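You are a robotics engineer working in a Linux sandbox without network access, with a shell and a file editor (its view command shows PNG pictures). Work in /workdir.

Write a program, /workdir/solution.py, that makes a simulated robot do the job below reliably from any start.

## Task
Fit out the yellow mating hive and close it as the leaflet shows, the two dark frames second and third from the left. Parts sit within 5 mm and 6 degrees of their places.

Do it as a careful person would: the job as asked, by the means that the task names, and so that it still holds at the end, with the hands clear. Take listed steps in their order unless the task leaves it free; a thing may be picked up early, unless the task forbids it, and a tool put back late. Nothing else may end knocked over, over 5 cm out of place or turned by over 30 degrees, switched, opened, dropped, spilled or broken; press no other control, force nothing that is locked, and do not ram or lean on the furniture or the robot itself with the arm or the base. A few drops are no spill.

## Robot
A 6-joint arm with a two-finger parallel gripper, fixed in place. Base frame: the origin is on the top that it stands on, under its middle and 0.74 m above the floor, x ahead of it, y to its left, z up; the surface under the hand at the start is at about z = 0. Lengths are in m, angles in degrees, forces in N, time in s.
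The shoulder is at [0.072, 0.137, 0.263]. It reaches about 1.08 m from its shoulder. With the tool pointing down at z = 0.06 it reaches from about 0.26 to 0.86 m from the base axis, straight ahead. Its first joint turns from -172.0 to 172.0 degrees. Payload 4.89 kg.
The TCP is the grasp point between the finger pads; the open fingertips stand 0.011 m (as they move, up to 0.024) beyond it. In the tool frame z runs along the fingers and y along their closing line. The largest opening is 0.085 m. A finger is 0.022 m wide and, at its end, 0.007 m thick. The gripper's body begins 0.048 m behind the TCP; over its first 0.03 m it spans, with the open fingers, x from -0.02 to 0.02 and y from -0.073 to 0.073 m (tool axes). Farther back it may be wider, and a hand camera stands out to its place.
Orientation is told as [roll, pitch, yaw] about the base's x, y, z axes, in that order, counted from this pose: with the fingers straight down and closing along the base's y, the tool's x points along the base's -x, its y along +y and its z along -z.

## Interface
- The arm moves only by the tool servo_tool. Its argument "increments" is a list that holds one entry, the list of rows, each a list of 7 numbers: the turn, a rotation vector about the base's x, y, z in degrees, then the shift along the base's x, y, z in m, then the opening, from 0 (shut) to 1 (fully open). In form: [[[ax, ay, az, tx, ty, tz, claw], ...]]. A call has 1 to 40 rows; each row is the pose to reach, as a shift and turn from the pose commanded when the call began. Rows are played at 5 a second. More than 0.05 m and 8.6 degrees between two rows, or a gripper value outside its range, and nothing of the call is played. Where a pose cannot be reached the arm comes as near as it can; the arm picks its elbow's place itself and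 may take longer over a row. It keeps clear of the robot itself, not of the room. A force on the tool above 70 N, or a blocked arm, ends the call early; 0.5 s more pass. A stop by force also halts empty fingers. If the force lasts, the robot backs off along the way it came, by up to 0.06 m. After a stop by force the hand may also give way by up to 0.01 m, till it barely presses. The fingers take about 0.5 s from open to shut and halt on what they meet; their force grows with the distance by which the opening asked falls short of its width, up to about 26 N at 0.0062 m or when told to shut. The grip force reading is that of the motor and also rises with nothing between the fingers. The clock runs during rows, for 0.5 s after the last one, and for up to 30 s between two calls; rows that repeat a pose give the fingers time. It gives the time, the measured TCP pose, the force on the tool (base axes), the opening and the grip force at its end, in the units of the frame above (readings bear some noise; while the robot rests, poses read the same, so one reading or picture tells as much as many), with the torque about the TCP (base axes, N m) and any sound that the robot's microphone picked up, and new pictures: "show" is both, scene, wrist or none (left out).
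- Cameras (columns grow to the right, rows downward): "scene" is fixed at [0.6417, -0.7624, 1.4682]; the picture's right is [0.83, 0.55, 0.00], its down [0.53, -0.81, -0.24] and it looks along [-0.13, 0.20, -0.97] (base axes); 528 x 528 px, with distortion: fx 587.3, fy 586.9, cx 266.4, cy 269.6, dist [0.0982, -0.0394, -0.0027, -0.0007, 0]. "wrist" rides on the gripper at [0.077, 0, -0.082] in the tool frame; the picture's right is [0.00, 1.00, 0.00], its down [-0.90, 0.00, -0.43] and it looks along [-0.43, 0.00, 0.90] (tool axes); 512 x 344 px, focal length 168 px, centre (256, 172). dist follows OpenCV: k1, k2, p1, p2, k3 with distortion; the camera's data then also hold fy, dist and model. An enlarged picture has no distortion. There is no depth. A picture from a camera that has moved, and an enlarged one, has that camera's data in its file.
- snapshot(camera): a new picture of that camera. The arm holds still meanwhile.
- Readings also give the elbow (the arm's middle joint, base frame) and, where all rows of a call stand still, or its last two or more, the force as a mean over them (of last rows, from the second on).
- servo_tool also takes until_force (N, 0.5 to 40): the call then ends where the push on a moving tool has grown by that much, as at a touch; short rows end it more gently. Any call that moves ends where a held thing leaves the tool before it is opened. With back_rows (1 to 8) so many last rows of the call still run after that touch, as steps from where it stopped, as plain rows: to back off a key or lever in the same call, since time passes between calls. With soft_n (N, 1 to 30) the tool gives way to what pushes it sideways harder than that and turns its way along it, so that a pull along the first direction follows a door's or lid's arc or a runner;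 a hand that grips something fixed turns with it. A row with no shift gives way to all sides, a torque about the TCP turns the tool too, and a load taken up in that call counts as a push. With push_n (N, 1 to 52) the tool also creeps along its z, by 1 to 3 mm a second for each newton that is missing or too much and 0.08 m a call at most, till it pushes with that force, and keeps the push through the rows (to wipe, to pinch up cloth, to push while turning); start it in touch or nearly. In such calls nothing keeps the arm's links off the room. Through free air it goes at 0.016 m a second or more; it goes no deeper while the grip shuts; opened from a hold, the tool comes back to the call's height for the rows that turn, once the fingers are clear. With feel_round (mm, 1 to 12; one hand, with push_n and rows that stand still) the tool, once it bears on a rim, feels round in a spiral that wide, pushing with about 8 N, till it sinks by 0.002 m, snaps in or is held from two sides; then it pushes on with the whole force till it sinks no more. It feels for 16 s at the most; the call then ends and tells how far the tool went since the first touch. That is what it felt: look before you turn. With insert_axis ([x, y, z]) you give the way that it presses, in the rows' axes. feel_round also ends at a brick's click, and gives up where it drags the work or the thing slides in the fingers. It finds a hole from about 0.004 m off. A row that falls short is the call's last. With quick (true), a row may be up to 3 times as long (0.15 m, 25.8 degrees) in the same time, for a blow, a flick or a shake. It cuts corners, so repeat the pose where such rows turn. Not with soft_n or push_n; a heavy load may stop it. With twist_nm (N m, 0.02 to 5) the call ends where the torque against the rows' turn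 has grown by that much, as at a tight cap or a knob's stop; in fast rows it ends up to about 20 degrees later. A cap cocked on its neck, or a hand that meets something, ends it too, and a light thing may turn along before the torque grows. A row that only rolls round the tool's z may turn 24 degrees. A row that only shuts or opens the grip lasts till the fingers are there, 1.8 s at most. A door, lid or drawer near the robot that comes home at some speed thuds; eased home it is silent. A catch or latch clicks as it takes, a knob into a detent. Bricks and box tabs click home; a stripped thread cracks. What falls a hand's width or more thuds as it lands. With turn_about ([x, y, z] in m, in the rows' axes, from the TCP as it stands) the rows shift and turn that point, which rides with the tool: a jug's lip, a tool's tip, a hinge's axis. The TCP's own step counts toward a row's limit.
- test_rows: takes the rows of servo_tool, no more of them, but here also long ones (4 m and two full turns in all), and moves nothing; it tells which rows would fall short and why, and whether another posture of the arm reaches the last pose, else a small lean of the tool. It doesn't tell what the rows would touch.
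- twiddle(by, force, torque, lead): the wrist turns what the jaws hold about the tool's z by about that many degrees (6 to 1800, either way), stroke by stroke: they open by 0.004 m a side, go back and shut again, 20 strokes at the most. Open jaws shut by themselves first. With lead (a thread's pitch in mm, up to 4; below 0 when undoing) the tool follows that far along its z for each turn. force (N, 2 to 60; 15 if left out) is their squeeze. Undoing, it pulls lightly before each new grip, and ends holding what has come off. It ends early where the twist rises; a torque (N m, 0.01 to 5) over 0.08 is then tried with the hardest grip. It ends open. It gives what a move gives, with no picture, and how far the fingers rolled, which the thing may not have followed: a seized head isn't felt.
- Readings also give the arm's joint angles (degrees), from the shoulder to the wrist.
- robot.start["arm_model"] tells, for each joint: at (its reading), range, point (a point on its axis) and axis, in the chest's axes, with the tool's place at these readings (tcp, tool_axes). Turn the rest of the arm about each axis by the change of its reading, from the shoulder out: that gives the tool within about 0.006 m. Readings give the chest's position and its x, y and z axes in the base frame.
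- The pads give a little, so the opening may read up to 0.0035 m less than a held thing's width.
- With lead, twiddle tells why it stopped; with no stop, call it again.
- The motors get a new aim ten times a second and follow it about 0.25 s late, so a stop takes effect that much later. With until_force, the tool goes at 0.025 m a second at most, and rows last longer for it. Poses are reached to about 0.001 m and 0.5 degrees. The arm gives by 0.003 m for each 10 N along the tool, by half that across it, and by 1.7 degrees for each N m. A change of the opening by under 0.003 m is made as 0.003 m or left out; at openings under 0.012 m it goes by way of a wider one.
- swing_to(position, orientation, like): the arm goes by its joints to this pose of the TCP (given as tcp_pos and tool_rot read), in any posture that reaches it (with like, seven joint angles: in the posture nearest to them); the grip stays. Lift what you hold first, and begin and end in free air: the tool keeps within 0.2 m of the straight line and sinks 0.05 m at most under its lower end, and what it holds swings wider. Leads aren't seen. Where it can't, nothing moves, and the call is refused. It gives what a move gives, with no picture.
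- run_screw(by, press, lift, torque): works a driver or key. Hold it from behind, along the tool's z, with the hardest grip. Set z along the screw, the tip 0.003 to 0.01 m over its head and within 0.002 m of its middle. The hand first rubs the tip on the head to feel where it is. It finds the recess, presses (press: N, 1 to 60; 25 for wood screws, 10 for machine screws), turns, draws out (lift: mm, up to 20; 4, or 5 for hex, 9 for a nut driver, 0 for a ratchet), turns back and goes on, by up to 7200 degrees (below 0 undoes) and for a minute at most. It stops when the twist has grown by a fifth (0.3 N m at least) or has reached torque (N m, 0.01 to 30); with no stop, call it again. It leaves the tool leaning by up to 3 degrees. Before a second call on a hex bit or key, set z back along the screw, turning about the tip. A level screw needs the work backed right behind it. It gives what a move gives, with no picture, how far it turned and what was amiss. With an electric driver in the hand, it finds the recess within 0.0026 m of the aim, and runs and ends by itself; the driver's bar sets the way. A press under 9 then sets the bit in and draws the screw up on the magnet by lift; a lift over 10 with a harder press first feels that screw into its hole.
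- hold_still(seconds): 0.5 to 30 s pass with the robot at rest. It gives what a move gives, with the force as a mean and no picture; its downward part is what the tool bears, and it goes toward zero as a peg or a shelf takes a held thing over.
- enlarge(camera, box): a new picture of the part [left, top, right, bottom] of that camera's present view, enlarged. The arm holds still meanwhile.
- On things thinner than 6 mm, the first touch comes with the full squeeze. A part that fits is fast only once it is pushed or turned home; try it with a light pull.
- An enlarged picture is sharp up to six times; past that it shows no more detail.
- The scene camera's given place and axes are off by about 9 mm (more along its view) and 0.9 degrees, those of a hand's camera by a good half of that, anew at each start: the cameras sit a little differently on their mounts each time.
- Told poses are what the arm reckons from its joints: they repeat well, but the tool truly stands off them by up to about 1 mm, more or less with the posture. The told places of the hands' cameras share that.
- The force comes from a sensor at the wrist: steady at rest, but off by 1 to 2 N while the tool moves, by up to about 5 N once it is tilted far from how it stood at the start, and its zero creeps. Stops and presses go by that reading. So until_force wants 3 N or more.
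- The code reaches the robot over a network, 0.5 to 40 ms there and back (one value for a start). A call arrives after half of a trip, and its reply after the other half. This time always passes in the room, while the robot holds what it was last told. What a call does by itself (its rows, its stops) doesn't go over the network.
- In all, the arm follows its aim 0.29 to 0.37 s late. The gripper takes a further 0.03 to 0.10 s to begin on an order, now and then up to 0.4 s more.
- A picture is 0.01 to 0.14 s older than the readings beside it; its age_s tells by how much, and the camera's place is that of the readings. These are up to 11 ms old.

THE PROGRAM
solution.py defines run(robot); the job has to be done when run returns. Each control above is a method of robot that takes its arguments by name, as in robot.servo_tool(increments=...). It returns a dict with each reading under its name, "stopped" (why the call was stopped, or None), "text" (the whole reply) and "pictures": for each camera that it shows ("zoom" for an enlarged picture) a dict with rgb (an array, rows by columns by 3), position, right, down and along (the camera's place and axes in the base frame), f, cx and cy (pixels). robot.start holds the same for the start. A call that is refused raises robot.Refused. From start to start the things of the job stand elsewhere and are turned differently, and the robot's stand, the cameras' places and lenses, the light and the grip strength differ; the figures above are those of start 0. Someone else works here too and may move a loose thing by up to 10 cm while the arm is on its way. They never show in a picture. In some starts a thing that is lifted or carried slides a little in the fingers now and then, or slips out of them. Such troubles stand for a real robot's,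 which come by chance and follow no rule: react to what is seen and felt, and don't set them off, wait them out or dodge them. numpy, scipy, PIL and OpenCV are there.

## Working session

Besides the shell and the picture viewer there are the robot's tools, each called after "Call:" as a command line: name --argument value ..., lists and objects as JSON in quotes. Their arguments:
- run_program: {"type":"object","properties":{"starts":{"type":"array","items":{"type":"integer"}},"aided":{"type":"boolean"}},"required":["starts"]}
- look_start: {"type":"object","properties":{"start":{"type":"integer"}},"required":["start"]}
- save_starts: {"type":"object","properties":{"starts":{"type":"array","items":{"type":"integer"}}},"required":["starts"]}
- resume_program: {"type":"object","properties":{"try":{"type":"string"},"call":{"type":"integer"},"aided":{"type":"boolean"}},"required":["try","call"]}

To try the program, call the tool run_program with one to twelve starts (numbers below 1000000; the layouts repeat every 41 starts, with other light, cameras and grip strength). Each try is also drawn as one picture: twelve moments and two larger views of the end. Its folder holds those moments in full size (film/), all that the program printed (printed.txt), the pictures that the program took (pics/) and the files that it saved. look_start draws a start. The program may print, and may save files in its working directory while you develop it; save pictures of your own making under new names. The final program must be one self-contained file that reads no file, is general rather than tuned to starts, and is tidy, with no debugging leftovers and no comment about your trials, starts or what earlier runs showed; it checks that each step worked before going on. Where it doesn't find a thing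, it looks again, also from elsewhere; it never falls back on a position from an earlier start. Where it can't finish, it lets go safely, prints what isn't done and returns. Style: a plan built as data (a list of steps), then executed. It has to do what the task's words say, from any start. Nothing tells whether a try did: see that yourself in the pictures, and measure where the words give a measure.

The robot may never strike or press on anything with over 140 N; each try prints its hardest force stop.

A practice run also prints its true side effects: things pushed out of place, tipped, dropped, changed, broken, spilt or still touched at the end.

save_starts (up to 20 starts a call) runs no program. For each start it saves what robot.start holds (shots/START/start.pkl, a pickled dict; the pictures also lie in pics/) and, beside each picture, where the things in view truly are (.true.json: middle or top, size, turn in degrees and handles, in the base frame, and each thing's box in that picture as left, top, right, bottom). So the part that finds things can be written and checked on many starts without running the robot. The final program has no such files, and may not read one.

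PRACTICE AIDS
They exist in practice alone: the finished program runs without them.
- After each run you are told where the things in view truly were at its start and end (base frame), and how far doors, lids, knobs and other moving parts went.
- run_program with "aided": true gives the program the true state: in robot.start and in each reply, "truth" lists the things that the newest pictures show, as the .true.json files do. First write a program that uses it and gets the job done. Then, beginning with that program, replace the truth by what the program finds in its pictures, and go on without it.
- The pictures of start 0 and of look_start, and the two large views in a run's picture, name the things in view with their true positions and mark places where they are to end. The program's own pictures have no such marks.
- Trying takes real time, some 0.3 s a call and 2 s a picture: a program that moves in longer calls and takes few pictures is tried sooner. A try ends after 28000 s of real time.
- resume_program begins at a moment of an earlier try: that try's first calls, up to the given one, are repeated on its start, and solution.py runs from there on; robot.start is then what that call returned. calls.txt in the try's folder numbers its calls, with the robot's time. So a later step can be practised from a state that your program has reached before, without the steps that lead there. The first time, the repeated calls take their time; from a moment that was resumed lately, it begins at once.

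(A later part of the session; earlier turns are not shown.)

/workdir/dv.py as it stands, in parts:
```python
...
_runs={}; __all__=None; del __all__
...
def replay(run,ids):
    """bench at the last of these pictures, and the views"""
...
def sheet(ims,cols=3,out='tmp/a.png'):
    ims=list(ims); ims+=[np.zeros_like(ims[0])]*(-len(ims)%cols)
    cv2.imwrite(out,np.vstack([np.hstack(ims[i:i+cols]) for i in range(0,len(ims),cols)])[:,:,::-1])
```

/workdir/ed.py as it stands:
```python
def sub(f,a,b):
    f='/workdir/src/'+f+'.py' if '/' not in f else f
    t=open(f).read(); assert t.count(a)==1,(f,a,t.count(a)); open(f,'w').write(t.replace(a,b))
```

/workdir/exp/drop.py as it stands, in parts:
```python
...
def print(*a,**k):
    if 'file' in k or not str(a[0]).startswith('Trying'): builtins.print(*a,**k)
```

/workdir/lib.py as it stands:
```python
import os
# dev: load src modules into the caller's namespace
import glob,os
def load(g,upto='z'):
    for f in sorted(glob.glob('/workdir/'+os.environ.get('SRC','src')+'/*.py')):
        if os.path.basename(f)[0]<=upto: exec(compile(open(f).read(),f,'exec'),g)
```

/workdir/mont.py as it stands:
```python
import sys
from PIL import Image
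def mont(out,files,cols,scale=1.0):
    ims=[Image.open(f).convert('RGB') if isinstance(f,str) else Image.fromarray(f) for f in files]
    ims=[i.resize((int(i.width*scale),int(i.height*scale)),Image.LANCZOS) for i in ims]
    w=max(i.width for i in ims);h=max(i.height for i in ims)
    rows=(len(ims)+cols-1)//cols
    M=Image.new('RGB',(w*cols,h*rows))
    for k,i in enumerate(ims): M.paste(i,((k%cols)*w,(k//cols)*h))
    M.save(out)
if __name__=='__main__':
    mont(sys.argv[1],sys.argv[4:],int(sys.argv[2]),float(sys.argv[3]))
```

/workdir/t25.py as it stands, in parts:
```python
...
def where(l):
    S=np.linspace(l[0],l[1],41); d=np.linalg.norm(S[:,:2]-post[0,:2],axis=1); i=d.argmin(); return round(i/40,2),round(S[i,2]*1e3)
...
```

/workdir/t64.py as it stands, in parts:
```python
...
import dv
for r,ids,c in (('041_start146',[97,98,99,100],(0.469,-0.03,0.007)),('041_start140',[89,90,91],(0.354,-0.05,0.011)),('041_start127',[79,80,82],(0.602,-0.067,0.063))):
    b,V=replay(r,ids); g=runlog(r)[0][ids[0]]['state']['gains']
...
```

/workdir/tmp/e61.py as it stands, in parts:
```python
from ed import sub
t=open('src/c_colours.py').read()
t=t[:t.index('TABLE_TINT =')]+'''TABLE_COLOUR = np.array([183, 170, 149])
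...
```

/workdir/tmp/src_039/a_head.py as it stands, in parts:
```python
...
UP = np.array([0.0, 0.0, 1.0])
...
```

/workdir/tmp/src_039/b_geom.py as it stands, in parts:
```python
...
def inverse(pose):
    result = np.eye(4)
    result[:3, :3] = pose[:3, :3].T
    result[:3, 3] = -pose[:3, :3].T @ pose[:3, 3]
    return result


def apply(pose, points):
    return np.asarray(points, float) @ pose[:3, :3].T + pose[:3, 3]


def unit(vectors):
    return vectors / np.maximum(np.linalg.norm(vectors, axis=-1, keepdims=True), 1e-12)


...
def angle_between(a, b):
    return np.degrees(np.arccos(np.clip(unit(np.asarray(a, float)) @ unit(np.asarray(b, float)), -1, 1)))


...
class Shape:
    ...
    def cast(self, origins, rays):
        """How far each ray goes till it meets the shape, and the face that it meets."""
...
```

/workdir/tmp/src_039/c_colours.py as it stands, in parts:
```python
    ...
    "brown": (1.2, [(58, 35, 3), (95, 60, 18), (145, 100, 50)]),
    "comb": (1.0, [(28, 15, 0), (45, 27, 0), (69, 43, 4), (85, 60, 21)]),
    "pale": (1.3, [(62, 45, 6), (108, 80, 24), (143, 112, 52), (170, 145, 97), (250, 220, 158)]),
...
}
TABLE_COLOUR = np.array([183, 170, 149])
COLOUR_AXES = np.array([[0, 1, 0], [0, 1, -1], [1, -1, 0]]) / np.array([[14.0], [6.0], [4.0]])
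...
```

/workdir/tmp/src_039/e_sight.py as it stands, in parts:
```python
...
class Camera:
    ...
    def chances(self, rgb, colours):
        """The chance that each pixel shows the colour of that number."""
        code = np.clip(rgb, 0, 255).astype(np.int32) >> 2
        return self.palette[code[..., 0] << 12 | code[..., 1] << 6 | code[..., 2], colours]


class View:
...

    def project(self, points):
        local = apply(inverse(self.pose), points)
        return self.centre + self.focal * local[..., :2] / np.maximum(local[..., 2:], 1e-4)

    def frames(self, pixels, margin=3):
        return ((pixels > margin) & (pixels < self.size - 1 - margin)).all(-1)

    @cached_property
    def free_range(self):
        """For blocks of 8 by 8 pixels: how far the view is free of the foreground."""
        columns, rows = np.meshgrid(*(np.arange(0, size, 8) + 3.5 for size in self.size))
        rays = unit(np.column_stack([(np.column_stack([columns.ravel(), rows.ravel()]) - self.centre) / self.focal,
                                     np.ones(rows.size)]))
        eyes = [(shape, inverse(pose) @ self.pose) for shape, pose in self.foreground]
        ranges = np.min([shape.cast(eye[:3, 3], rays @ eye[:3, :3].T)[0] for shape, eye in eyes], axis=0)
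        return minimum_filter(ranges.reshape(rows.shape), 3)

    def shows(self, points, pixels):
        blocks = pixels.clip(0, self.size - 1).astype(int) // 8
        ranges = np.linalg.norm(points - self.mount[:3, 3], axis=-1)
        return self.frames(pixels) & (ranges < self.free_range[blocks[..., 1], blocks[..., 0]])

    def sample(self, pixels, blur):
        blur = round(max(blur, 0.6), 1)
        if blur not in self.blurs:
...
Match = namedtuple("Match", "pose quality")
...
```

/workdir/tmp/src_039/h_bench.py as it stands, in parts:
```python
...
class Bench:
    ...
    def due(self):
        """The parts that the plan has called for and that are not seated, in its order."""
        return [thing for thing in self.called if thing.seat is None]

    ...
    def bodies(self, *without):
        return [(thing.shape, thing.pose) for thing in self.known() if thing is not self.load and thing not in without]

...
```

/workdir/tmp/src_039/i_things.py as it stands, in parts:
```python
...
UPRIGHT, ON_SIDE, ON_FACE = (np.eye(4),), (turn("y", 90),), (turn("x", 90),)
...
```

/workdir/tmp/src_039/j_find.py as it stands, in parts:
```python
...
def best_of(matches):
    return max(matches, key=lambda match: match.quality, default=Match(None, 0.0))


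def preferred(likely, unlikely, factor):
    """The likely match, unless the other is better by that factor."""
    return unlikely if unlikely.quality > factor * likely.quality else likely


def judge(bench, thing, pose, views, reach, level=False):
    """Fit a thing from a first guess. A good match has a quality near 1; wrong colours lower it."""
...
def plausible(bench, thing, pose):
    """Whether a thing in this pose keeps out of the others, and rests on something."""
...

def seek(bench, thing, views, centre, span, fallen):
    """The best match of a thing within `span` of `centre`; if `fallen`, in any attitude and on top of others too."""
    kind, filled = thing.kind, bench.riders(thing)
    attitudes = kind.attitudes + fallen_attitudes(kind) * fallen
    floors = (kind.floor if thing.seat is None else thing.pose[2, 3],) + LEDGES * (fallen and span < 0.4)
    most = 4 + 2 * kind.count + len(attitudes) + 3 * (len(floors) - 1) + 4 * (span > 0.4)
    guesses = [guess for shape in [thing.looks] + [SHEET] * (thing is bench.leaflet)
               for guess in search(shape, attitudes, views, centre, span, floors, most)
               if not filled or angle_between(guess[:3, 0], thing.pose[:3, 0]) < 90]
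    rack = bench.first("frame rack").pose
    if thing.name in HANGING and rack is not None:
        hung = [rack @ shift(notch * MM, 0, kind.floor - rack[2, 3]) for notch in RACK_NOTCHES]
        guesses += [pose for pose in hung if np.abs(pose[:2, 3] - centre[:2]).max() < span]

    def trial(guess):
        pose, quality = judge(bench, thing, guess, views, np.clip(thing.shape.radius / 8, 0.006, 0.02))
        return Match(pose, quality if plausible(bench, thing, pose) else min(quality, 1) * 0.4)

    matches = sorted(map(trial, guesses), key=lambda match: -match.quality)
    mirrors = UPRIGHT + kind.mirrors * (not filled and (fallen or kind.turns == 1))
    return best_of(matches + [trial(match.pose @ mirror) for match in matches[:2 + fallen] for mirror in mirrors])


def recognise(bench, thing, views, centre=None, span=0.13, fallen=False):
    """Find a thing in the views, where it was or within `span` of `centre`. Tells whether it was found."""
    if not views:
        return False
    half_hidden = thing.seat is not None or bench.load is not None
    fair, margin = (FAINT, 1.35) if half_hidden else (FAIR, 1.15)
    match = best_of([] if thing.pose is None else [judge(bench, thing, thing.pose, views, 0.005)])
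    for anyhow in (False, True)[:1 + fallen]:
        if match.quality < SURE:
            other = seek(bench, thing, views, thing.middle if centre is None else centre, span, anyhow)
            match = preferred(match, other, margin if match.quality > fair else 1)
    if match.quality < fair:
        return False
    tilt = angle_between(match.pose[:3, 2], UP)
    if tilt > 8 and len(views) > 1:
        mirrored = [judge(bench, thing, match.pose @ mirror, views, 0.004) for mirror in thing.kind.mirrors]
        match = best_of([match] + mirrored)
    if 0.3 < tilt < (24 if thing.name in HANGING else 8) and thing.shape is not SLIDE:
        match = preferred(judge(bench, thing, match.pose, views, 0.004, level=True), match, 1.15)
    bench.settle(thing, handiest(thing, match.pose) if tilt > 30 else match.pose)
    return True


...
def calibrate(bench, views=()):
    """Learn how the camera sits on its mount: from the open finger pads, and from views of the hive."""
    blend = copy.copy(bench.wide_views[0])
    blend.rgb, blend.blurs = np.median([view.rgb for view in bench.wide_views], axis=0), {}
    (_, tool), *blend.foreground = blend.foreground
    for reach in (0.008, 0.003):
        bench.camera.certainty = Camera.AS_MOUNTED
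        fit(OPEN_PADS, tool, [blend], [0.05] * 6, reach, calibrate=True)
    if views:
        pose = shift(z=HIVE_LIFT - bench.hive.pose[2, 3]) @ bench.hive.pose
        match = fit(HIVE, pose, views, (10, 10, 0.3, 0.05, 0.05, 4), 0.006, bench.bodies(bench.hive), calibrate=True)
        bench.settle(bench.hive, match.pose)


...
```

```bash
cd /workdir && cat > tmp/e74.py <<'EOF'
from ed import sub
sub('c_colours','''"comb": (1.0, [(28, 15, 0), (45, 27, 0), (69, 43, 4), (85, 60, 21)]),''','''"comb": (1.1, [(28, 15, 0), (45, 27, 0), (69, 43, 4), (85, 57, 16), (112, 72, 18), (145, 100, 30)]),''')
sub('j_find','''def seek(bench, thing, views, centre, span, fallen):''','''def weigh(bench, thing, guess, views, reach, level=False):
    """As judge, but a pose that is not plausible counts for little."""
    pose, quality = judge(bench, thing, guess, views, reach, level)
    return Match(pose, quality if plausible(bench, thing, pose) else min(quality, 1) * 0.4)


def seek(bench, thing, views, centre, span, fallen):''')
sub('j_find','''
    def trial(guess):
        pose, quality = judge(bench, thing, guess, views, np.clip(thing.shape.radius / 8, 0.006, 0.02))
        return Match(pose, quality if plausible(bench, thing, pose) else min(quality, 1) * 0.4)

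    matches = sorted(map(trial, guesses), key=lambda match: -match.quality)
    mirrors = UPRIGHT + kind.mirrors * (not filled and (fallen or kind.turns == 1))
    return best_of(matches + [trial(match.pose @ mirror) for match in matches[:2 + fallen] for mirror in mirrors])
''','''    reach = np.clip(thing.shape.radius / 8, 0.006, 0.02)
    matches = sorted((weigh(bench, thing, guess, views, reach) for guess in guesses), key=lambda match: -match.quality)
    mirrors = UPRIGHT + kind.mirrors * (not filled and (fallen or kind.turns == 1))
    return best_of(matches + [weigh(bench, thing, match.pose @ mirror, views, reach)
                              for match in matches[:2 + fallen] for mirror in mirrors])
''')
sub('j_find','mirrored = [judge(bench,','mirrored = [weigh(bench,')
sub('j_find','preferred(judge(bench, thing, match.pose, views, 0.004, level=True), match, 1.15)','preferred(weigh(bench, thing, match.pose, views, 0.004, level=True), match, 1.15)')
EOF
PYTHONPATH=. python tmp/e74.py; cat > t65.py <<'EOF'
# replay searches for fallen frames
from dv import *
import dv
C=[('041_start146',[97,98],0,(469,-30,7)),('041_start146',[99,100,101],0.14,(469,-30,7)),('041_start146',[102,103,104],0.28,(469,-30,7)),
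('041_start140',[87,88],0,(354,-50,11)),('041_start140',[89,90,91],0.14,(354,-50,11)),
('041_start123',[86,87],0,(194,-336,112)),('041_start127',[79,80],0,(602,-67,63)),('041_start127',[81,82,83],0.14,(602,-67,63)),
('041_start133',[65,66],0,(547,-169,36)),('041_start133',[67,68,69],0.14,(547,-169,36)),('039_start146',[86,87],0,(465,-46,12)),('039_start146',[137,138],0,(1330,0,-700))]
for k in map(int,sys.argv[1:]):
    r,ids,span,true=C[k]
    if r not in dv._runs: dv._runs.clear()
    b,V=replay(r,ids); th=b.due()[-1]; t=time.time(); Q=[]
    j0=weigh
    def weigh(*a,**kw):
        m=j0(*a,**kw); Q.append((round(m.quality,2),round(np.linalg.norm(apply(m.pose,th.shape.middle)*1e3-true)))); return m
    ok=recognise(b,th,V,th.middle,span+0.08 if span else 0.13,True); weigh=j0
    print(k,r,th.name,ok,'err %.0f'%np.linalg.norm(th.middle*1e3-true),(th.middle*1e3).round(),'tilt %.0f'%angle_between(th.pose[:3,2],UP),'right',max([q for q,e in Q if e<8],default=None),'wrong',max([q for q,e in Q if e>=8],default=None),'%.0fs'%(time.time()-t),flush=True)
EOF
export OMP_NUM_THREADS=1; (python t65.py 0 1 2 3 4 5 > tmp/m1.txt 2>&1 & python t65.py 6 7 8 9 10 11 > tmp/m2.txt 2>&1; wait); cat tmp/m1.txt tmp/m2.txt
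```

```text
0 041_start146 dark frame True err 3 [468. -27.   8.] tilt 88 right None wrong None 8s
1 041_start146 dark frame True err 1 [469. -30.   7.] tilt 89 right None wrong None 11s
2 041_start146 dark frame True err 1 [469. -30.   6.] tilt 91 right None wrong None 13s
3 041_start140 dark frame False err 165 [ 440. -182.   60.] tilt 0 right None wrong None 9s
4 041_start140 dark frame True err 1 [354. -49.  10.] tilt 94 right None wrong None 12s
5 041_start123 dark frame False err 56 [ 193. -358.   61.] tilt 1 right None wrong None 11s
6 041_start127 dark frame True err 32 [596. -88.  40.] tilt 84 right None wrong None 10s
7 041_start127 dark frame True err 32 [592. -97.  68.] tilt 101 right None wrong None 12s
8 041_start133 excluder False err 121 [ 428. -166.   58.] tilt 1 right None wrong None 7s
9 041_start133 excluder True err 1 [ 547. -169.   35.] tilt 95 right None wrong None 10s
10 039_start146 pale frame True err 1 [465. -46.  12.] tilt 86 right None wrong None 12s
11 039_start146 pale frame True err 1323 [ 371. -427.  106.] tilt 174 right None wrong None 9s
```

```bash
cd /workdir && sed -i 's/    ok=recognise(b,th,V,th.middle,span+0.08 if span else 0.13,True); weigh=j0/    dv.weigh=weigh; ok=recognise(b,th,V,th.middle,span+0.08 if span else 0.13,True); dv.weigh=weigh=j0; SH.extend(cv2.resize(overlay(v,[(th.shape,th.pose)],1),(448,301)) for v in V[:2])/; s/^for k in map/SH=[]\nfor k in map/' t65.py && echo "sheet(SH,4 if len(SH)>6 else 2)" >> t65.py && python t65.py 5 6 11
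```

```text
5 041_start123 dark frame False err 56 [ 193. -358.   61.] tilt 1 right 0.21 wrong 0.54 13s
6 041_start127 dark frame True err 32 [596. -88.  40.] tilt 84 right None wrong 0.7 9s
11 039_start146 pale frame True err 1323 [ 371. -427.  106.] tilt 174 right None wrong 0.99 8s
```

View /workdir/tmp/a.png

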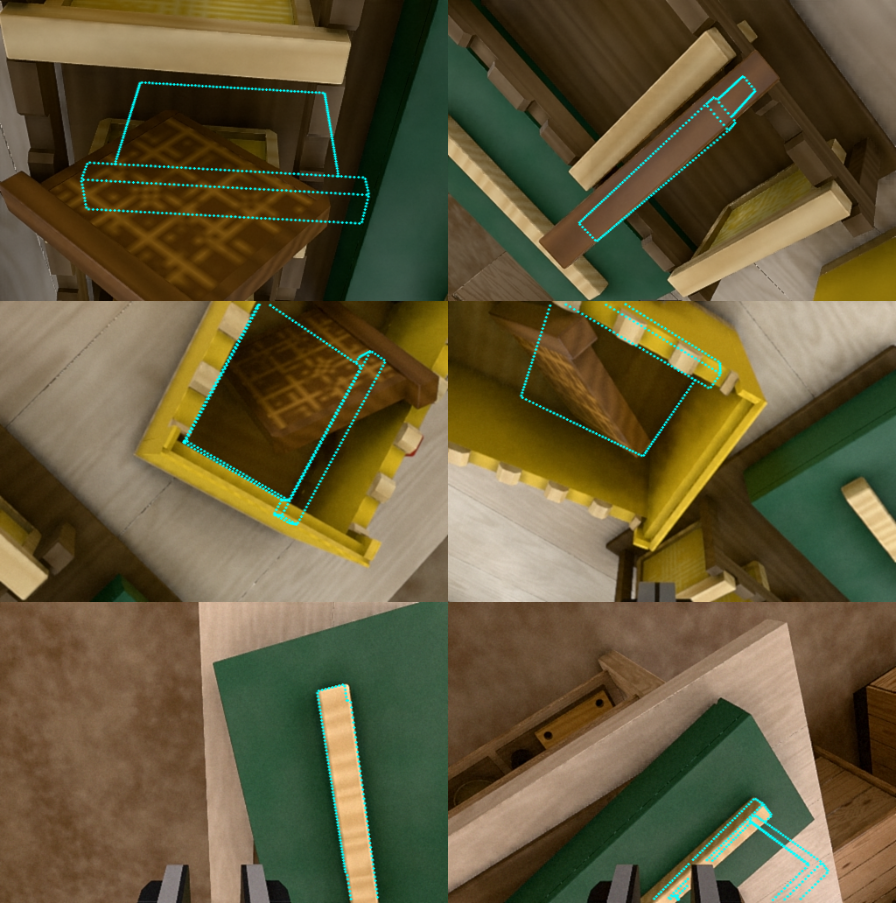

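```bash
cd /workdir && cat > tmp/e75.py <<'EOF'
from ed import sub
sub('e_sight','''    @cached_property
    def free_range(self):
        """For blocks of 8 by 8 pixels: how far the view is free of the foreground."""
        columns, rows = np.meshgrid(*(np.arange(0, size, 8) + 3.5 for size in self.size))
        rays = unit(np.column_stack([(np.column_stack([columns.ravel(), rows.ravel()]) - self.centre) / self.focal,
                                     np.ones(rows.size)]))
        eyes = [(shape, inverse(pose) @ self.pose) for shape, pose in self.foreground]
        ranges = np.min([shape.cast(eye[:3, 3], rays @ eye[:3, :3].T)[0] for shape, eye in eyes], axis=0)
        return minimum_filter(ranges.reshape(rows.shape), 3)
''','''    def render(self, bodies, block):
        """For square blocks of pixels: the range to the nearest of the (shape, pose) bodies, and its colour."""
        pixels = np.stack(np.meshgrid(*(np.arange(0, size, block) + (block - 1) / 2 for size in self.size)), axis=-1)
        rays = unit(np.insert((pixels - self.centre) / self.focal, 2, 1, axis=-1))
        ranges, colours = np.full(rays.shape[:2], np.inf), np.zeros(rays.shape[:2], int)
        for shape, pose in bodies:
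            eye = inverse(pose) @ self.pose
            for ray_row, range_row, colour_row in zip(rays, ranges, colours):
                reach, face = shape.cast(eye[:3, 3], ray_row @ eye[:3, :3].T)
                nearer = reach < range_row
                range_row[nearer], colour_row[nearer] = reach[nearer], shape.colours[face[nearer]]
        return ranges, colours

    @cached_property
    def free_range(self):
        """For blocks of 8 by 8 pixels: how far the view is free of the foreground."""
        return minimum_filter(self.render(self.foreground, 8)[0], 3)

    def repainted(self, rgb):
        view = copy.copy(self)
        view.rgb, view.blurs = rgb, {}
        return view

    def without(self, bodies):
        """The view with all painted over that looks as these bodies should."""
        colours = self.render(bodies, 4)[1]
        alike = self.camera.chances(cv2.resize(self.rgb, colours.shape[::-1], interpolation=cv2.INTER_AREA), colours)
        explained = cv2.resize(cv2.blur(alike, (3, 3)), tuple(self.size)) > 0.55
        return self.repainted(np.where(explained[..., None], BLANK, self.rgb))
''')
sub('c_colours','TABLE_COLOUR = np.array([183, 170, 149])','TABLE_COLOUR, BLANK = np.array([183, 170, 149]), np.uint8([255, 0, 255])')
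sub('j_find','''    blend = copy.copy(bench.wide_views[0])
    blend.rgb, blend.blurs = np.median([view.rgb for view in bench.wide_views], axis=0), {}
''','''    blend = bench.wide_views[0].repainted(np.median([view.rgb for view in bench.wide_views], axis=0))
''')
EOF
PYTHONPATH=. python tmp/e75.py; cat > t66.py <<'EOF'
from dv import *
import dv
ims=[]
for r,ids in (('041_start123',[86,87]),('041_start127',[79,80,82]),('041_start140',[90]),('041_start133',[67]),('039_start146',[137,86])):
    dv._runs.clear(); b,V=replay(r,ids); th=b.due()[-1]
    for v in V:
        t=time.time(); ims.append(cv2.resize(v.without(b.bodies(th)).rgb,(400,269))); dt=time.time()-t
print(dt); sheet(ims,3)
EOF
python t66.py
```

```text
0.26901841163635254
```

```bash
cd /workdir && wc -l src/*.py && cat t66.py && cat t65.py
```

```text
    26 src/a_head.py
   167 src/b_geom.py
    50 src/c_colours.py
   123 src/d_shapes.py
   189 src/e_sight.py
    92 src/f_search.py
   222 src/g_arm.py
   132 src/h_bench.py
   122 src/i_things.py
   244 src/j_find.py
   219 src/k_choose.py
   248 src/l_hands.py
   104 src/m_leaflet.py
    60 src/z_main.py
  1998 total
from dv import *
import dv
ims=[]
for r,ids in (('041_start123',[86,87]),('041_start127',[79,80,82]),('041_start140',[90]),('041_start133',[67]),('039_start146',[137,86])):
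    dv._runs.clear(); b,V=replay(r,ids); th=b.due()[-1]
    for v in V:
        t=time.time(); ims.append(cv2.resize(v.without(b.bodies(th)).rgb,(400,269))); dt=time.time()-t
print(dt); sheet(ims,3)
# replay searches for fallen frames
from dv import *
import dv
C=[('041_start146',[97,98],0,(469,-30,7)),('041_start146',[99,100,101],0.14,(469,-30,7)),('041_start146',[102,103,104],0.28,(469,-30,7)),
('041_start140',[87,88],0,(354,-50,11)),('041_start140',[89,90,91],0.14,(354,-50,11)),
('041_start123',[86,87],0,(194,-336,112)),('041_start127',[79,80],0,(602,-67,63)),('041_start127',[81,82,83],0.14,(602,-67,63)),
('041_start133',[65,66],0,(547,-169,36)),('041_start133',[67,68,69],0.14,(547,-169,36)),('039_start146',[86,87],0,(465,-46,12)),('039_start146',[137,138],0,(1330,0,-700))]
SH=[]
for k in map(int,sys.argv[1:]):
    r,ids,span,true=C[k]
    if r not in dv._runs: dv._runs.clear()
    b,V=replay(r,ids); th=b.due()[-1]; t=time.time(); Q=[]
    j0=weigh
    def weigh(*a,**kw):
        m=j0(*a,**kw); Q.append((round(m.quality,2),round(np.linalg.norm(apply(m.pose,th.shape.middle)*1e3-true)))); return m
    dv.weigh=weigh; ok=recognise(b,th,V,th.middle,span+0.08 if span else 0.13,True); dv.weigh=weigh=j0; SH.extend(cv2.resize(overlay(v,[(th.shape,th.pose)],1),(448,301)) for v in V[:2])
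    print(k,r,th.name,ok,'err %.0f'%np.linalg.norm(th.middle*1e3-true),(th.middle*1e3).round(),'tilt %.0f'%angle_between(th.pose[:3,2],UP),'right',max([q for q,e in Q if e<8],default=None),'wrong',max([q for q,e in Q if e>=8],default=None),'%.0fs'%(time.time()-t),flush=True)
sheet(SH,4 if len(SH)>6 else 2)
```

View /workdir/tmp/a.png

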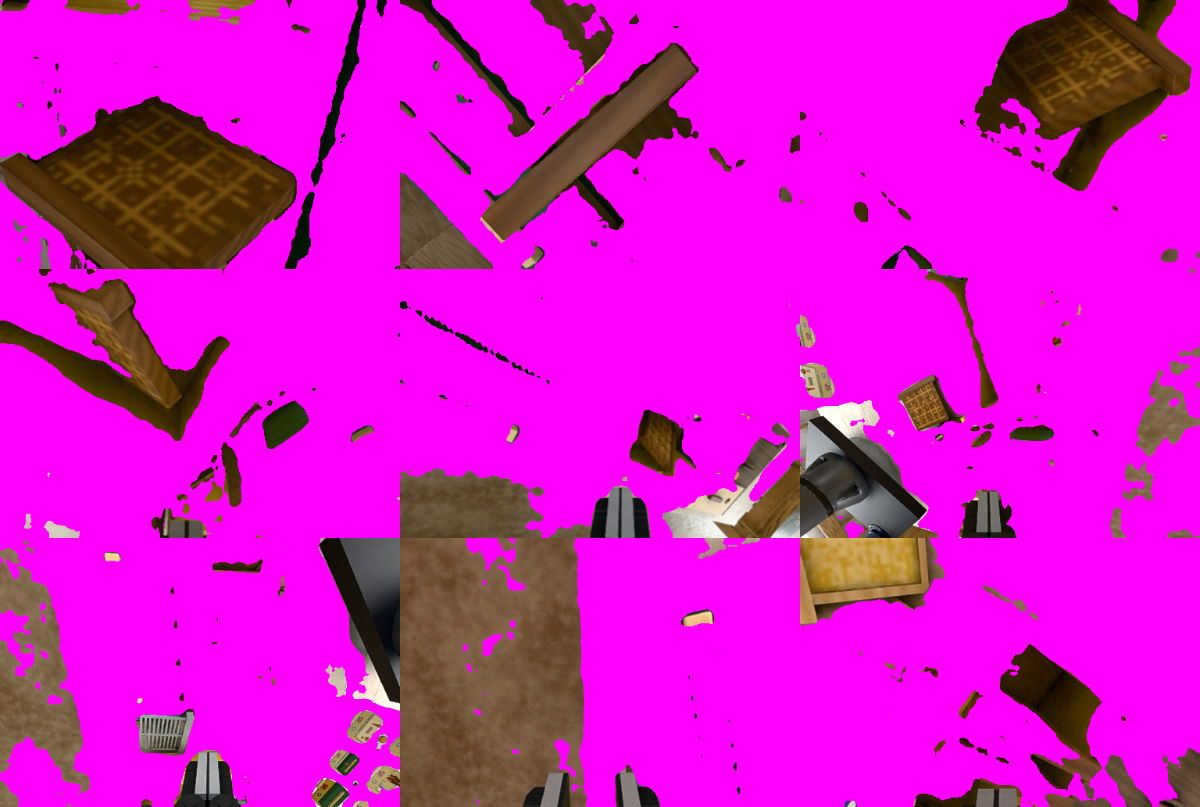

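```bash
cd /workdir && cat src/a_head.py src/b_geom.py src/c_colours.py src/d_shapes.py
```

```text
"""Fit out the mating hive and close it, in the order of the leaflet.

Every part is found with the wrist camera, by matching a solid model to the colours and edges
in the pictures. Grasps are chosen with a model of the arm and hand, and parts are set down by
feel. PLAN, at the end of the file, lists the steps. Lengths are in m and angles in degrees,
but the solid models are written in mm.
"""
import contextlib
import copy
import itertools
from collections import namedtuple
from functools import cached_property, lru_cache

import cv2
import numpy as np
from scipy.linalg import block_diag
from scipy.ndimage import distance_transform_edt, maximum_filter, minimum_filter
from scipy.spatial import ConvexHull, Delaunay, KDTree
from scipy.spatial.transform import Rotation, Slerp

MM = 0.001
UP = np.array([0.0, 0.0, 1.0])


class Trouble(Exception):
    """A step did not go as it should."""
# ---------------------------------------------------------------- poses and solids

def shift(x=0.0, y=0.0, z=0.0):
    pose = np.eye(4)
    pose[:3, 3] = x, y, z
    return pose


def turn(axis, degrees):
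    i, j = {"x": (1, 2), "y": (2, 0), "z": (0, 1)}[axis]
    c, s = np.cos(np.radians(degrees)), np.sin(np.radians(degrees))
    pose = np.eye(4)
    pose[i, i], pose[i, j], pose[j, i], pose[j, j] = c, -s, s, c
    return pose


def twist(step):
    """The pose made of a shift (the first three numbers) and a rotation vector in radians."""
    pose = shift(*step[:3])
    pose[:3, :3] = Rotation.from_rotvec(step[3:]).as_matrix()
    return pose


def inverse(pose):
    result = np.eye(4)
    result[:3, :3] = pose[:3, :3].T
    result[:3, 3] = -pose[:3, :3].T @ pose[:3, 3]
    return result


def apply(pose, points):
    return np.asarray(points, float) @ pose[:3, :3].T + pose[:3, 3]


def unit(vectors):
    return vectors / np.maximum(np.linalg.norm(vectors, axis=-1, keepdims=True), 1e-12)


def heading(vector):
    return np.degrees(np.arctan2(vector[1], vector[0]))


def angle_between(a, b):
    return np.degrees(np.arccos(np.clip(unit(np.asarray(a, float)) @ unit(np.asarray(b, float)), -1, 1)))


def rotation_between(a, b):
    """The rotation vector, in degrees about the base's axes, that turns pose a into pose b."""
    return Rotation.from_matrix(b[:3, :3] @ a[:3, :3].T).as_rotvec(degrees=True)


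def box(colour, xs, ys, zs):
    return colour, np.array(list(itertools.product(xs, ys, zs)), float)


def prism(colour, axis, span, outline):
    """A convex outline in the two other axes, drawn out along the given one."""
    return colour, np.array([np.insert(np.array(corner, float), "xyz".index(axis), end)
                             for end in span for corner in outline])


def drum(colour, rings, x=0.0, y=0.0, sides=24):
    """A round solid through (diameter, height) rings."""
    angles = np.arange(sides) * 2 * np.pi / sides
    return colour, np.array([(x + d / 2 * np.cos(a), y + d / 2 * np.sin(a), z) for d, z in rings for a in angles])


def both(low, high):
    """A span and its mirror image."""
    return (low, high), (-high, -low)


class Shape:
    """A union of coloured convex solids."""

    def __init__(self, solids):
        planes, colours, edges, self.first = [], [], [], []
        self.parts, self.solids = solids, [corners * MM for _, corners in solids]
        for (colour, _), corners in zip(solids, self.solids):
            faces = ConvexHull(corners).equations
            faces = faces[np.unique(np.round(faces * [1e3, 1e3, 1e3, 1e5]) + 0.0, axis=0, return_index=True)[1]]
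            touches = (np.abs(corners @ faces[:, :3].T + faces[:, 3]) < 1e-6).astype(int)
            edges += [(corners[i], corners[j]) for i, j in np.argwhere(np.triu(touches @ touches.T >= 2, 1))]
            self.first.append(len(colours))
            planes.append(faces)
            colours += [list(COLOURS).index(colour)] * len(faces)
        self.planes, self.colours, self.edges = np.vstack(planes), np.array(colours), np.array(edges)
        self.owners = np.searchsorted(self.first, np.arange(len(colours)), side="right") - 1
        self.corners = np.vstack(self.solids)
        self.low, self.high = self.corners.min(0), self.corners.max(0)
        self.middle = (self.low + self.high) / 2
        self.radius = np.linalg.norm(self.corners - self.middle, axis=1).max()
        self.wire = np.unique(self.along_edges(0.005, ends=True)[0].round(5), axis=0)
        self.cores = np.array([corners.mean(0) for corners in self.solids])

    def along_edges(self, spacing, ends=False):
        """Points along all edges, with the edges' directions."""
        start, run = self.edges[:, 0], self.edges[:, 1] - self.edges[:, 0]
        counts = np.maximum(1, np.round(np.linalg.norm(run, axis=1) / spacing)).astype(int)
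        edge = np.repeat(np.arange(len(run)), counts + ends)
        rank = np.arange(len(edge)) - np.searchsorted(edge, edge)
        share = (rank + (0 if ends else 0.5)) / counts[edge]
        return start[edge] + run[edge] * share[:, None], unit(run[edge])

    def cast(self, origins, rays):
        """How far each ray goes till it meets the shape, and the face that it meets."""
        slope = rays @ self.planes[:, :3].T
        slope[np.abs(slope) < 1e-9] = 1e-9
        reach = -(origins @ self.planes[:, :3].T + self.planes[:, 3]) / slope
        entries = np.where(slope < 0, reach, -np.inf)
        enter = np.maximum.reduceat(entries, self.first, axis=1)
        leave = np.minimum.reduceat(np.where(slope > 0, reach, np.inf), self.first, axis=1)
        enter[(enter > leave) | (enter <= 0)] = np.inf
        return enter.min(1), np.where(self.owners == enter.argmin(1)[:, None], entries, -np.inf).argmax(1)

    def outline(self, origin, spacing):
        """The edges that show from `origin`: points, the way across, and the colour on each side (-1 beyond)."""
        points, directions = self.along_edges(spacing)
        ranges = np.linalg.norm(points - origin, axis=1)
        across = unit(np.cross(points - origin, directions))
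        shows, adjoins, faces = True, False, []
        for side in (-8e-5, 8e-5):
            reach, face = self.cast(origin, unit(points + side * across - origin))
            in_plane = np.abs((points * self.planes[face, :3]).sum(1) + self.planes[face, 3]) < 2e-5
            here = in_plane & (np.abs(reach - ranges) < 0.002)
            shows, adjoins = shows & (here | (reach > ranges)), adjoins | here
            faces.append(np.where(np.isfinite(reach), face, -1))
        faces = np.column_stack(faces)
        colours = np.where(faces < 0, -1, self.colours[faces])
        smooth = (colours[:, 0] == colours[:, 1]) & (self.planes[faces, :3].prod(1).sum(1) > 0.88)
        keep = shows & adjoins & ~smooth
        return points[keep], across[keep], colours[keep]

    def distance(self, points):
        """A lower bound on each point's distance from the shape, negative inside it."""
        heights = points @ self.planes[:, :3].T + self.planes[:, 3]
        return np.maximum.reduceat(heights, self.first, axis=1).min(1)


def lowest(shape, pose):
    return apply(pose, shape.corners)[:, 2].min()


def joined(bodies):
    """One shape made of several (shape, pose) bodies."""
    return Shape([(colour, apply(pose, corners * MM) / MM)
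                  for shape, pose in bodies for colour, corners in shape.parts])


def gap(shape_a, pose_a, shape_b, pose_b, enough=0.02):
    """The clearance between two shapes, counted up to `enough`."""
    least = enough
    relative = inverse(pose_b) @ pose_a
    corners = apply(relative, shape_a.corners)
    if (corners.min(0) > shape_b.high + enough).any() or (corners.max(0) < shape_b.low - enough).any():
        return least
    for points, shape in ((apply(relative, shape_a.wire), shape_b), (apply(inverse(relative), shape_b.wire), shape_a)):
        near = ((points > shape.low - enough) & (points < shape.high + enough)).all(1)
        if near.any():
            least = min(least, shape.distance(points[near]).min())
    return least


def overlap(shape_a, pose_a, shape_b, pose_b):
    """Whether two shapes run into each other by more than errors of sight account for."""
    return (gap(shape_a, pose_a, shape_b, pose_b, MM) < -0.0045
            or shape_b.distance(apply(inverse(pose_b) @ pose_a, shape_a.cores)).min() < -0.003)


# ---------------------------------------------------------------- colours

# Each colour: how much it scatters, and its RGB values from shade to full light. The feeder's green
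# also turns olive between the hive's yellow walls.
COLOURS = {
    "table": (1.0, [(82, 70, 52), (222, 205, 181)]),
    "white": (1.0, [(71, 70, 60), (252, 250, 236), (300, 298, 282)]),
    "black": (1.2, [(0, 0, 0), (45, 48, 48)]),
    "dark": (1.0, [(26, 16, 2), (50, 35, 12), (84, 65, 37), (110, 90, 62)]),
    "brown": (1.2, [(58, 35, 3), (95, 60, 18), (145, 100, 50)]),
    "comb": (1.1, [(28, 15, 0), (45, 27, 0), (69, 43, 4), (85, 57, 16), (112, 72, 18), (145, 100, 30)]),
    "pale": (1.3, [(62, 45, 6), (108, 80, 24), (143, 112, 52), (170, 145, 97), (250, 220, 158)]),
    "cork": (1.2, [(127, 95, 43), (153, 120, 68), (180, 140, 81), (203, 157, 90)]),
    "wax": (1.6, [(59, 42, 1), (115, 93, 12), (130, 108, 25), (147, 125, 46), (166, 147, 71)]),
    "yellow": (1.7, [(88, 66, 1), (124, 96, 3), (171, 139, 17), (205, 169, 34), (235, 196, 48)]),
    "orange": (1.8, [(48, 22, 0), (135, 86, 9), (209, 133, 19), (250, 170, 35)]),
    "red": (3.5, [(80, 14, 2), (148, 39, 21), (177, 49, 34), (186, 91, 86)]),
    "green": (1.5, [(68, 82, 24), (38, 52, 3), (0, 10, 0), (0, 27, 4), (28, 69, 27), (74, 132, 86)]),
    "pine": (1.3, [(12, 30, 5), (33, 64, 38), (53, 90, 66), (102, 127, 112)]),
    "blue": (1.3, [(28, 33, 30), (70, 76, 76), (146, 161, 168), (181, 197, 203)]),
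    "cloth": (3.0, [(20, 59, 83), (62, 110, 143), (96, 152, 194)]),
}
TABLE_COLOUR, BLANK = np.array([183, 170, 149]), np.uint8([255, 0, 255])
COLOUR_AXES = np.array([[0, 1, 0], [0, 1, -1], [1, -1, 0]]) / np.array([[14.0], [6.0], [4.0]])


def white_balance(rgb):
    """The gains that turn the commonest light tint in a sample of pixels into the colour of the table."""
    wanted = np.log(TABLE_COLOUR / rgb[(rgb[:, 1] > 100) & (rgb.max(1) < 254) & (rgb.min(1) > 55)])
    tints = wanted - wanted[:, [1]]
    trials = np.array([(r, 0, b) for r, b in itertools.product(np.arange(-0.12, 0.12, 0.006), repeat=2)])
    votes = [np.exp(-((tints - trial) ** 2).sum(1) / 0.02 ** 2).sum() + 1 for trial in trials]
    tint = trials[np.argmax(votes * np.exp(-(trials ** 2).sum(1) / 0.14 ** 2))]
    exposure = np.median([0, *wanted[np.linalg.norm(tints - tint, axis=1) < 0.03, 1]])
    return np.exp(tint + np.clip(exposure, -0.35, 0.3))


def make_palette(gains):
    """For 64 levels of red, green and blue: the chance that a pixel shows each of the colours."""
    levels = np.arange(64) * 4 + 1.5
    seen = np.stack(np.meshgrid(levels, levels, levels, indexing="ij"), -1).reshape(-1, 3) * gains
    like = np.zeros((len(seen), len(COLOURS)), np.float32)
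    for number, (scatter, shades) in enumerate(COLOURS.values()):
        line = np.vstack([np.linspace(a, b, 60) for a, b in zip(shades, shades[1:])]).clip(0, levels[-1] * gains)
        miss = KDTree(line @ COLOUR_AXES.T).query(seen @ COLOUR_AXES.T, distance_upper_bound=8 * scatter)[0]
        like[:, number] = (1 + miss ** 2 / (3 * scatter ** 2)) ** -2.5
    second, best = np.sort(like, axis=1)[:, -2:, None].transpose(1, 0, 2)
    return like / (like + 0.5 * np.where(like == best, second, best) + 0.02)


# ---------------------------------------------------------------- what the things look like

NOTCHES = [-97.1 + 31.06 * i for i in range(5)]
EXCLUDER_NOTCH, FEEDER_X, ENTRANCE_X = 56.1, 90.0, -35.0
FLOOR_Z, RIM_Z, SPACER_Z, LEDGE_Z = 12.0, 98.0, 104.3, 110.6
BIG_HOLE_X, SMALL_HOLE_X = 90.0, -50.6


def hive_solids():
    """The hive body: x runs to the right for someone who faces the entrance, y away from them."""
    solids = [box("pale", (-125, 125), (-62.4, 62.4), (0, FLOOR_Z)),
              box("pale", (ENTRANCE_X - 50, ENTRANCE_X + 50), (-100, -62.4), (0, FLOOR_Z))]
    stops = [-113] + [x + side for x in NOTCHES for side in (-8.8, 8.8)]
    stops += [EXCLUDER_NOTCH - 6.8, EXCLUDER_NOTCH + 6.8, 113]
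    for sign in (-1, 1):
        wall = sign * 52.1, sign * 62.4
        solids.append(box("yellow", (-115, 115), wall, (FLOOR_Z, RIM_Z)))
        solids.append(box("yellow", (sign * 115, sign * 125), (-62.4, 62.4), (FLOOR_Z, LEDGE_Z)))
        lip = [(121.1, LEDGE_Z), (125, LEDGE_Z), (125, 117.8), (123.9, 117.8), (121.1, 114)]
        solids.append(prism("yellow", "y", (-62.4, 62.4), [(sign * x, z) for x, z in lip]))
        post = [(58.5, RIM_Z), (62.4, RIM_Z), (62.4, 117.8), (61.5, 117.8), (58.5, 114)]
        solids += [prism("yellow", "x", xs, [(sign * y, z) for y, z in post]) for xs in both(110, 121.1)]
        for a, b in zip(stops[::2], stops[1::2]):
            solids.append(prism("pale", "y", wall, [(a, RIM_Z), (b, RIM_Z), (b, 101), (b - 3, SPACER_Z),
                                                    (a + 3, SPACER_Z), (a, 101)]))
        guide = [(25.8, FLOOR_Z), (32.1, FLOOR_Z), (32.1, 48.3), (28.3, 48.3), (25.8, 45.5)]
        solids.append(prism("pale", "y", (-73.5, -62.4), [(ENTRANCE_X + sign * x, z) for x, z in guide]))
        solids.append(prism("pale", "x", (ENTRANCE_X + sign * 19, ENTRANCE_X + sign * 25.8),
                            [(-73.5, FLOOR_Z), (-69.4, FLOOR_Z), (-69.4, 45.5), (-72, 48.3), (-73.5, 48.3)]))
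    colour, disc = drum("cloth", [(40, -62.9), (40, -62.4)], 60.2, 53, sides=16)
    return solids + [(colour, disc[:, [0, 2, 1]])]


def sheet_solids():
    """The leaflet's sheet, in strips; it leans back by 30 degrees."""
    face = np.linspace((-96.8, 2.8), (53.3, 265.4), 4)
    return [prism("white", "x", (-210, 210), [a, b, b + (2.9, -1.6), a + (2.9, -1.6)]) for a, b in zip(face, face[1:])]


RACK_NOTCHES, RAIL_Z = [-112.5 + 45 * i for i in range(6)], 92


def rack_solids():
    solids = [box("dark", (-149, 149), (-249, 71), (0, 8))]
    for ys in both(51.5, 62):
        solids.append(box("dark", (-134, 134), ys, (79, RAIL_Z)))
        solids += [box("dark", (x - 13.5, x + 13.5), ys, (RAIL_Z, 99)) for x in range(-90, 91, 45)]
        solids += [box("dark", xs, ys, (8, 99)) for xs in both(120, 134)]
    return solids


HIVE = Shape(hive_solids())
SHEET = Shape(sheet_solids())
LEAFLET = Shape(sheet_solids() + [box("white", (-210, 210), (-95, 96), (0, 4))]
                + [prism("white", "x", xs, [(-93, 4), (96, 4), (26, 213)]) for xs in both(124, 127)])
RACK = Shape(rack_solids())
TRAY = Shape([box("dark", (-149, 149), (-159.6, 159.6), (0, 8)), drum("dark", [(26, 8), (26, 53.5)], 35.5, 119, 16),
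              drum("black", [(13, 53.5), (13, 53.6)], 35.5, 119, 16)]
             + [box("dark", (16, 75), (25 + a, 25 + b), (8, 25)) for a, b in both(3, 8.8)])
BASIN = Shape([box("white", (-140, 140), (-105, 105), (0, 5)), drum("cloth", [(150, 5), (130, 50)], sides=8)]
              + [box("white", (-145, 145), ys, (5, 98)) for ys in both(105, 111)]
              + [box("white", xs, (-105, 105), (5, 98)) for xs in both(140, 146)])
STAND = Shape([box("black", (-140, 153), (-217, 137), (65, 100)), drum("black", [(260, 0), (260, 70)], sides=12),
               drum("black", [(180, 100), (150, 330)], 60, 0, 12)])
POST = Shape([drum("black", [(52, 100), (52, 1100)], -88, -170, 12)])
FIXTURES = [(POST, np.eye(4)), (STAND, np.eye(4))]
UPPER_LIMB = Shape([drum("white", [(120, -490), (120, 65)], 0, 138, 8),
                    box("black", (-60, 60), (0, 205), (-485, -365))])
SLIDE = Shape([box("red", (-25, 25), (-4.8, 0), (9.4, 50)), box("red", (-7.5, 7.5), (-27.7, -4.8), (34.3, 50))]
              + [prism("red", "y", (-4.8, 0), [(k * 6, 9.4), (k * 25, 9.4), (k * 25, 1.5), (k * 23.5, 0), (k * 6, 0)])
                 for k in (-1, 1)])
FEEDER = Shape([box("green", (-20.5, 20.5), (-50, 50), (0, 3)), box("green", (-17.5, 17.5), (-5, 5), (3, 96))]
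               + [box("green", xs, (-50, 50), (3, 60)) for xs in both(17.5, 20.5)]
               + [box("green", (-17.5, 17.5), ys, (3, 60)) for ys in both(47, 50)])
CANDY = Shape([box("white", (-14.2, 14.2), (-16.7, 16.7), (0, 89.7))])
EXCLUDER = Shape([box("blue", (-6, 6), (-60, 60), (82, 94)), box("blue", (-1.5, 1.5), (-50, 50), (0, 82))])
PALE_FRAME = Shape([box("pale", (-8, 8), (-60, 60), (76, 88)), box("pale", (-6, 6), (-49, 49), (0, 6)),
                    box("wax", (-3, 3), (-43, 43), (6, 76))]
                   + [box("pale", (-6, 6), ys, (6, 76)) for ys in both(43, 49)])
DARK_FRAME = Shape([box("brown", (-8, 8), (-60, 60), (76, 88)), box("comb", (-6, 6), (-49, 49), (0, 76))])
CROWN = Shape([box("pale", (-120, 120), (-57.5, 57.5), (0, 8)), box("brown", (-20, 40), (-8, 8), (8, 22)),
               drum("dark", [(24, -0.05), (24, 8.05)], BIG_HOLE_X, sides=16),
               drum("dark", [(14, -0.05), (14, 8.05)], SMALL_HOLE_X, sides=16)])
CORK = Shape([drum("cork", [(32, 6), (32, 19.5), (29.5, 21)]), drum("cork", [(21, 0), (22, 6)])])
CAGE = Shape([drum("orange", [(22, 44), (22, 56.5), (19, 58)]), drum("orange", [(12, 0), (12, 44)], sides=16)])
ROOF = Shape([box("pine", (-134, 134), (-71.5, 71.5), (42, 47)), box("pale", (-93, 93), (-9, 9), (47, 62))]
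             + [box("pine", xs, (-71.5, 71.5), (0, 42)) for xs in both(129, 134)]
             + [box("pine", (-129, 129), ys, (0, 42)) for ys in both(66.5, 71.5)])

FULL_OPENING = 0.085


def fingertip(opening):
    """How far the fingertips stand beyond the TCP: they swing forward as they shut."""
    return np.sqrt(0.0571 ** 2 - (opening / 2 - 0.005) ** 2) - 0.0323


@lru_cache(maxsize=None)
def hand_shape(opening_mm):
    half, tip = opening_mm / 2, fingertip(opening_mm * MM) / MM
    solids = [box("black", (-30, 30), (-38, 38), (-100, -64)), drum("black", [(80, -150), (80, -100)], sides=12),
              box("black", (40, 100), (-45, 45), (-120, -80))]
    for sign in (-1, 1):
        for width, outline in (
                (11, [(half, tip), (half + 7, tip), (half + 8, tip - 37.5), (half, tip - 37.5)]),
                (11, [(half + 7, tip - 6), (half + 12.8, tip - 6), (half + 12.8, tip - 22), (half + 7, tip - 22)]),
                (11, [(half + 7, tip - 22), (half + 12.8, tip - 22), (half + 30, tip - 48), (half + 1, tip - 50)]),
                (19.5, [(half + 2, tip - 41), (half + 14, tip - 41), (20, -82), (6, -76)]),
                (14, [(half + 29, tip - 48), (half + 16, tip - 52), (30, -92),
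                      (66 + half / 6, -92), (66 + half / 6, -70)])):
            solids.append(prism("black", "x", (-width, width), [(sign * y, z) for y, z in outline]))
    return Shape(solids)


def hand(opening):
    return hand_shape(round(opening / MM))


PAD_FACE = [(-11, -26.9), (11, -26.9), (11, 8.6), (9, 10.6), (-9, 10.6), (-11, 8.6)]
OPEN_PADS = Shape([prism("black", "y", ys, PAD_FACE) for ys in both(42.65, 43.9)]
                  + [prism("blue", "y", ys, PAD_FACE) for ys in both(43.9, 50.1)])
```

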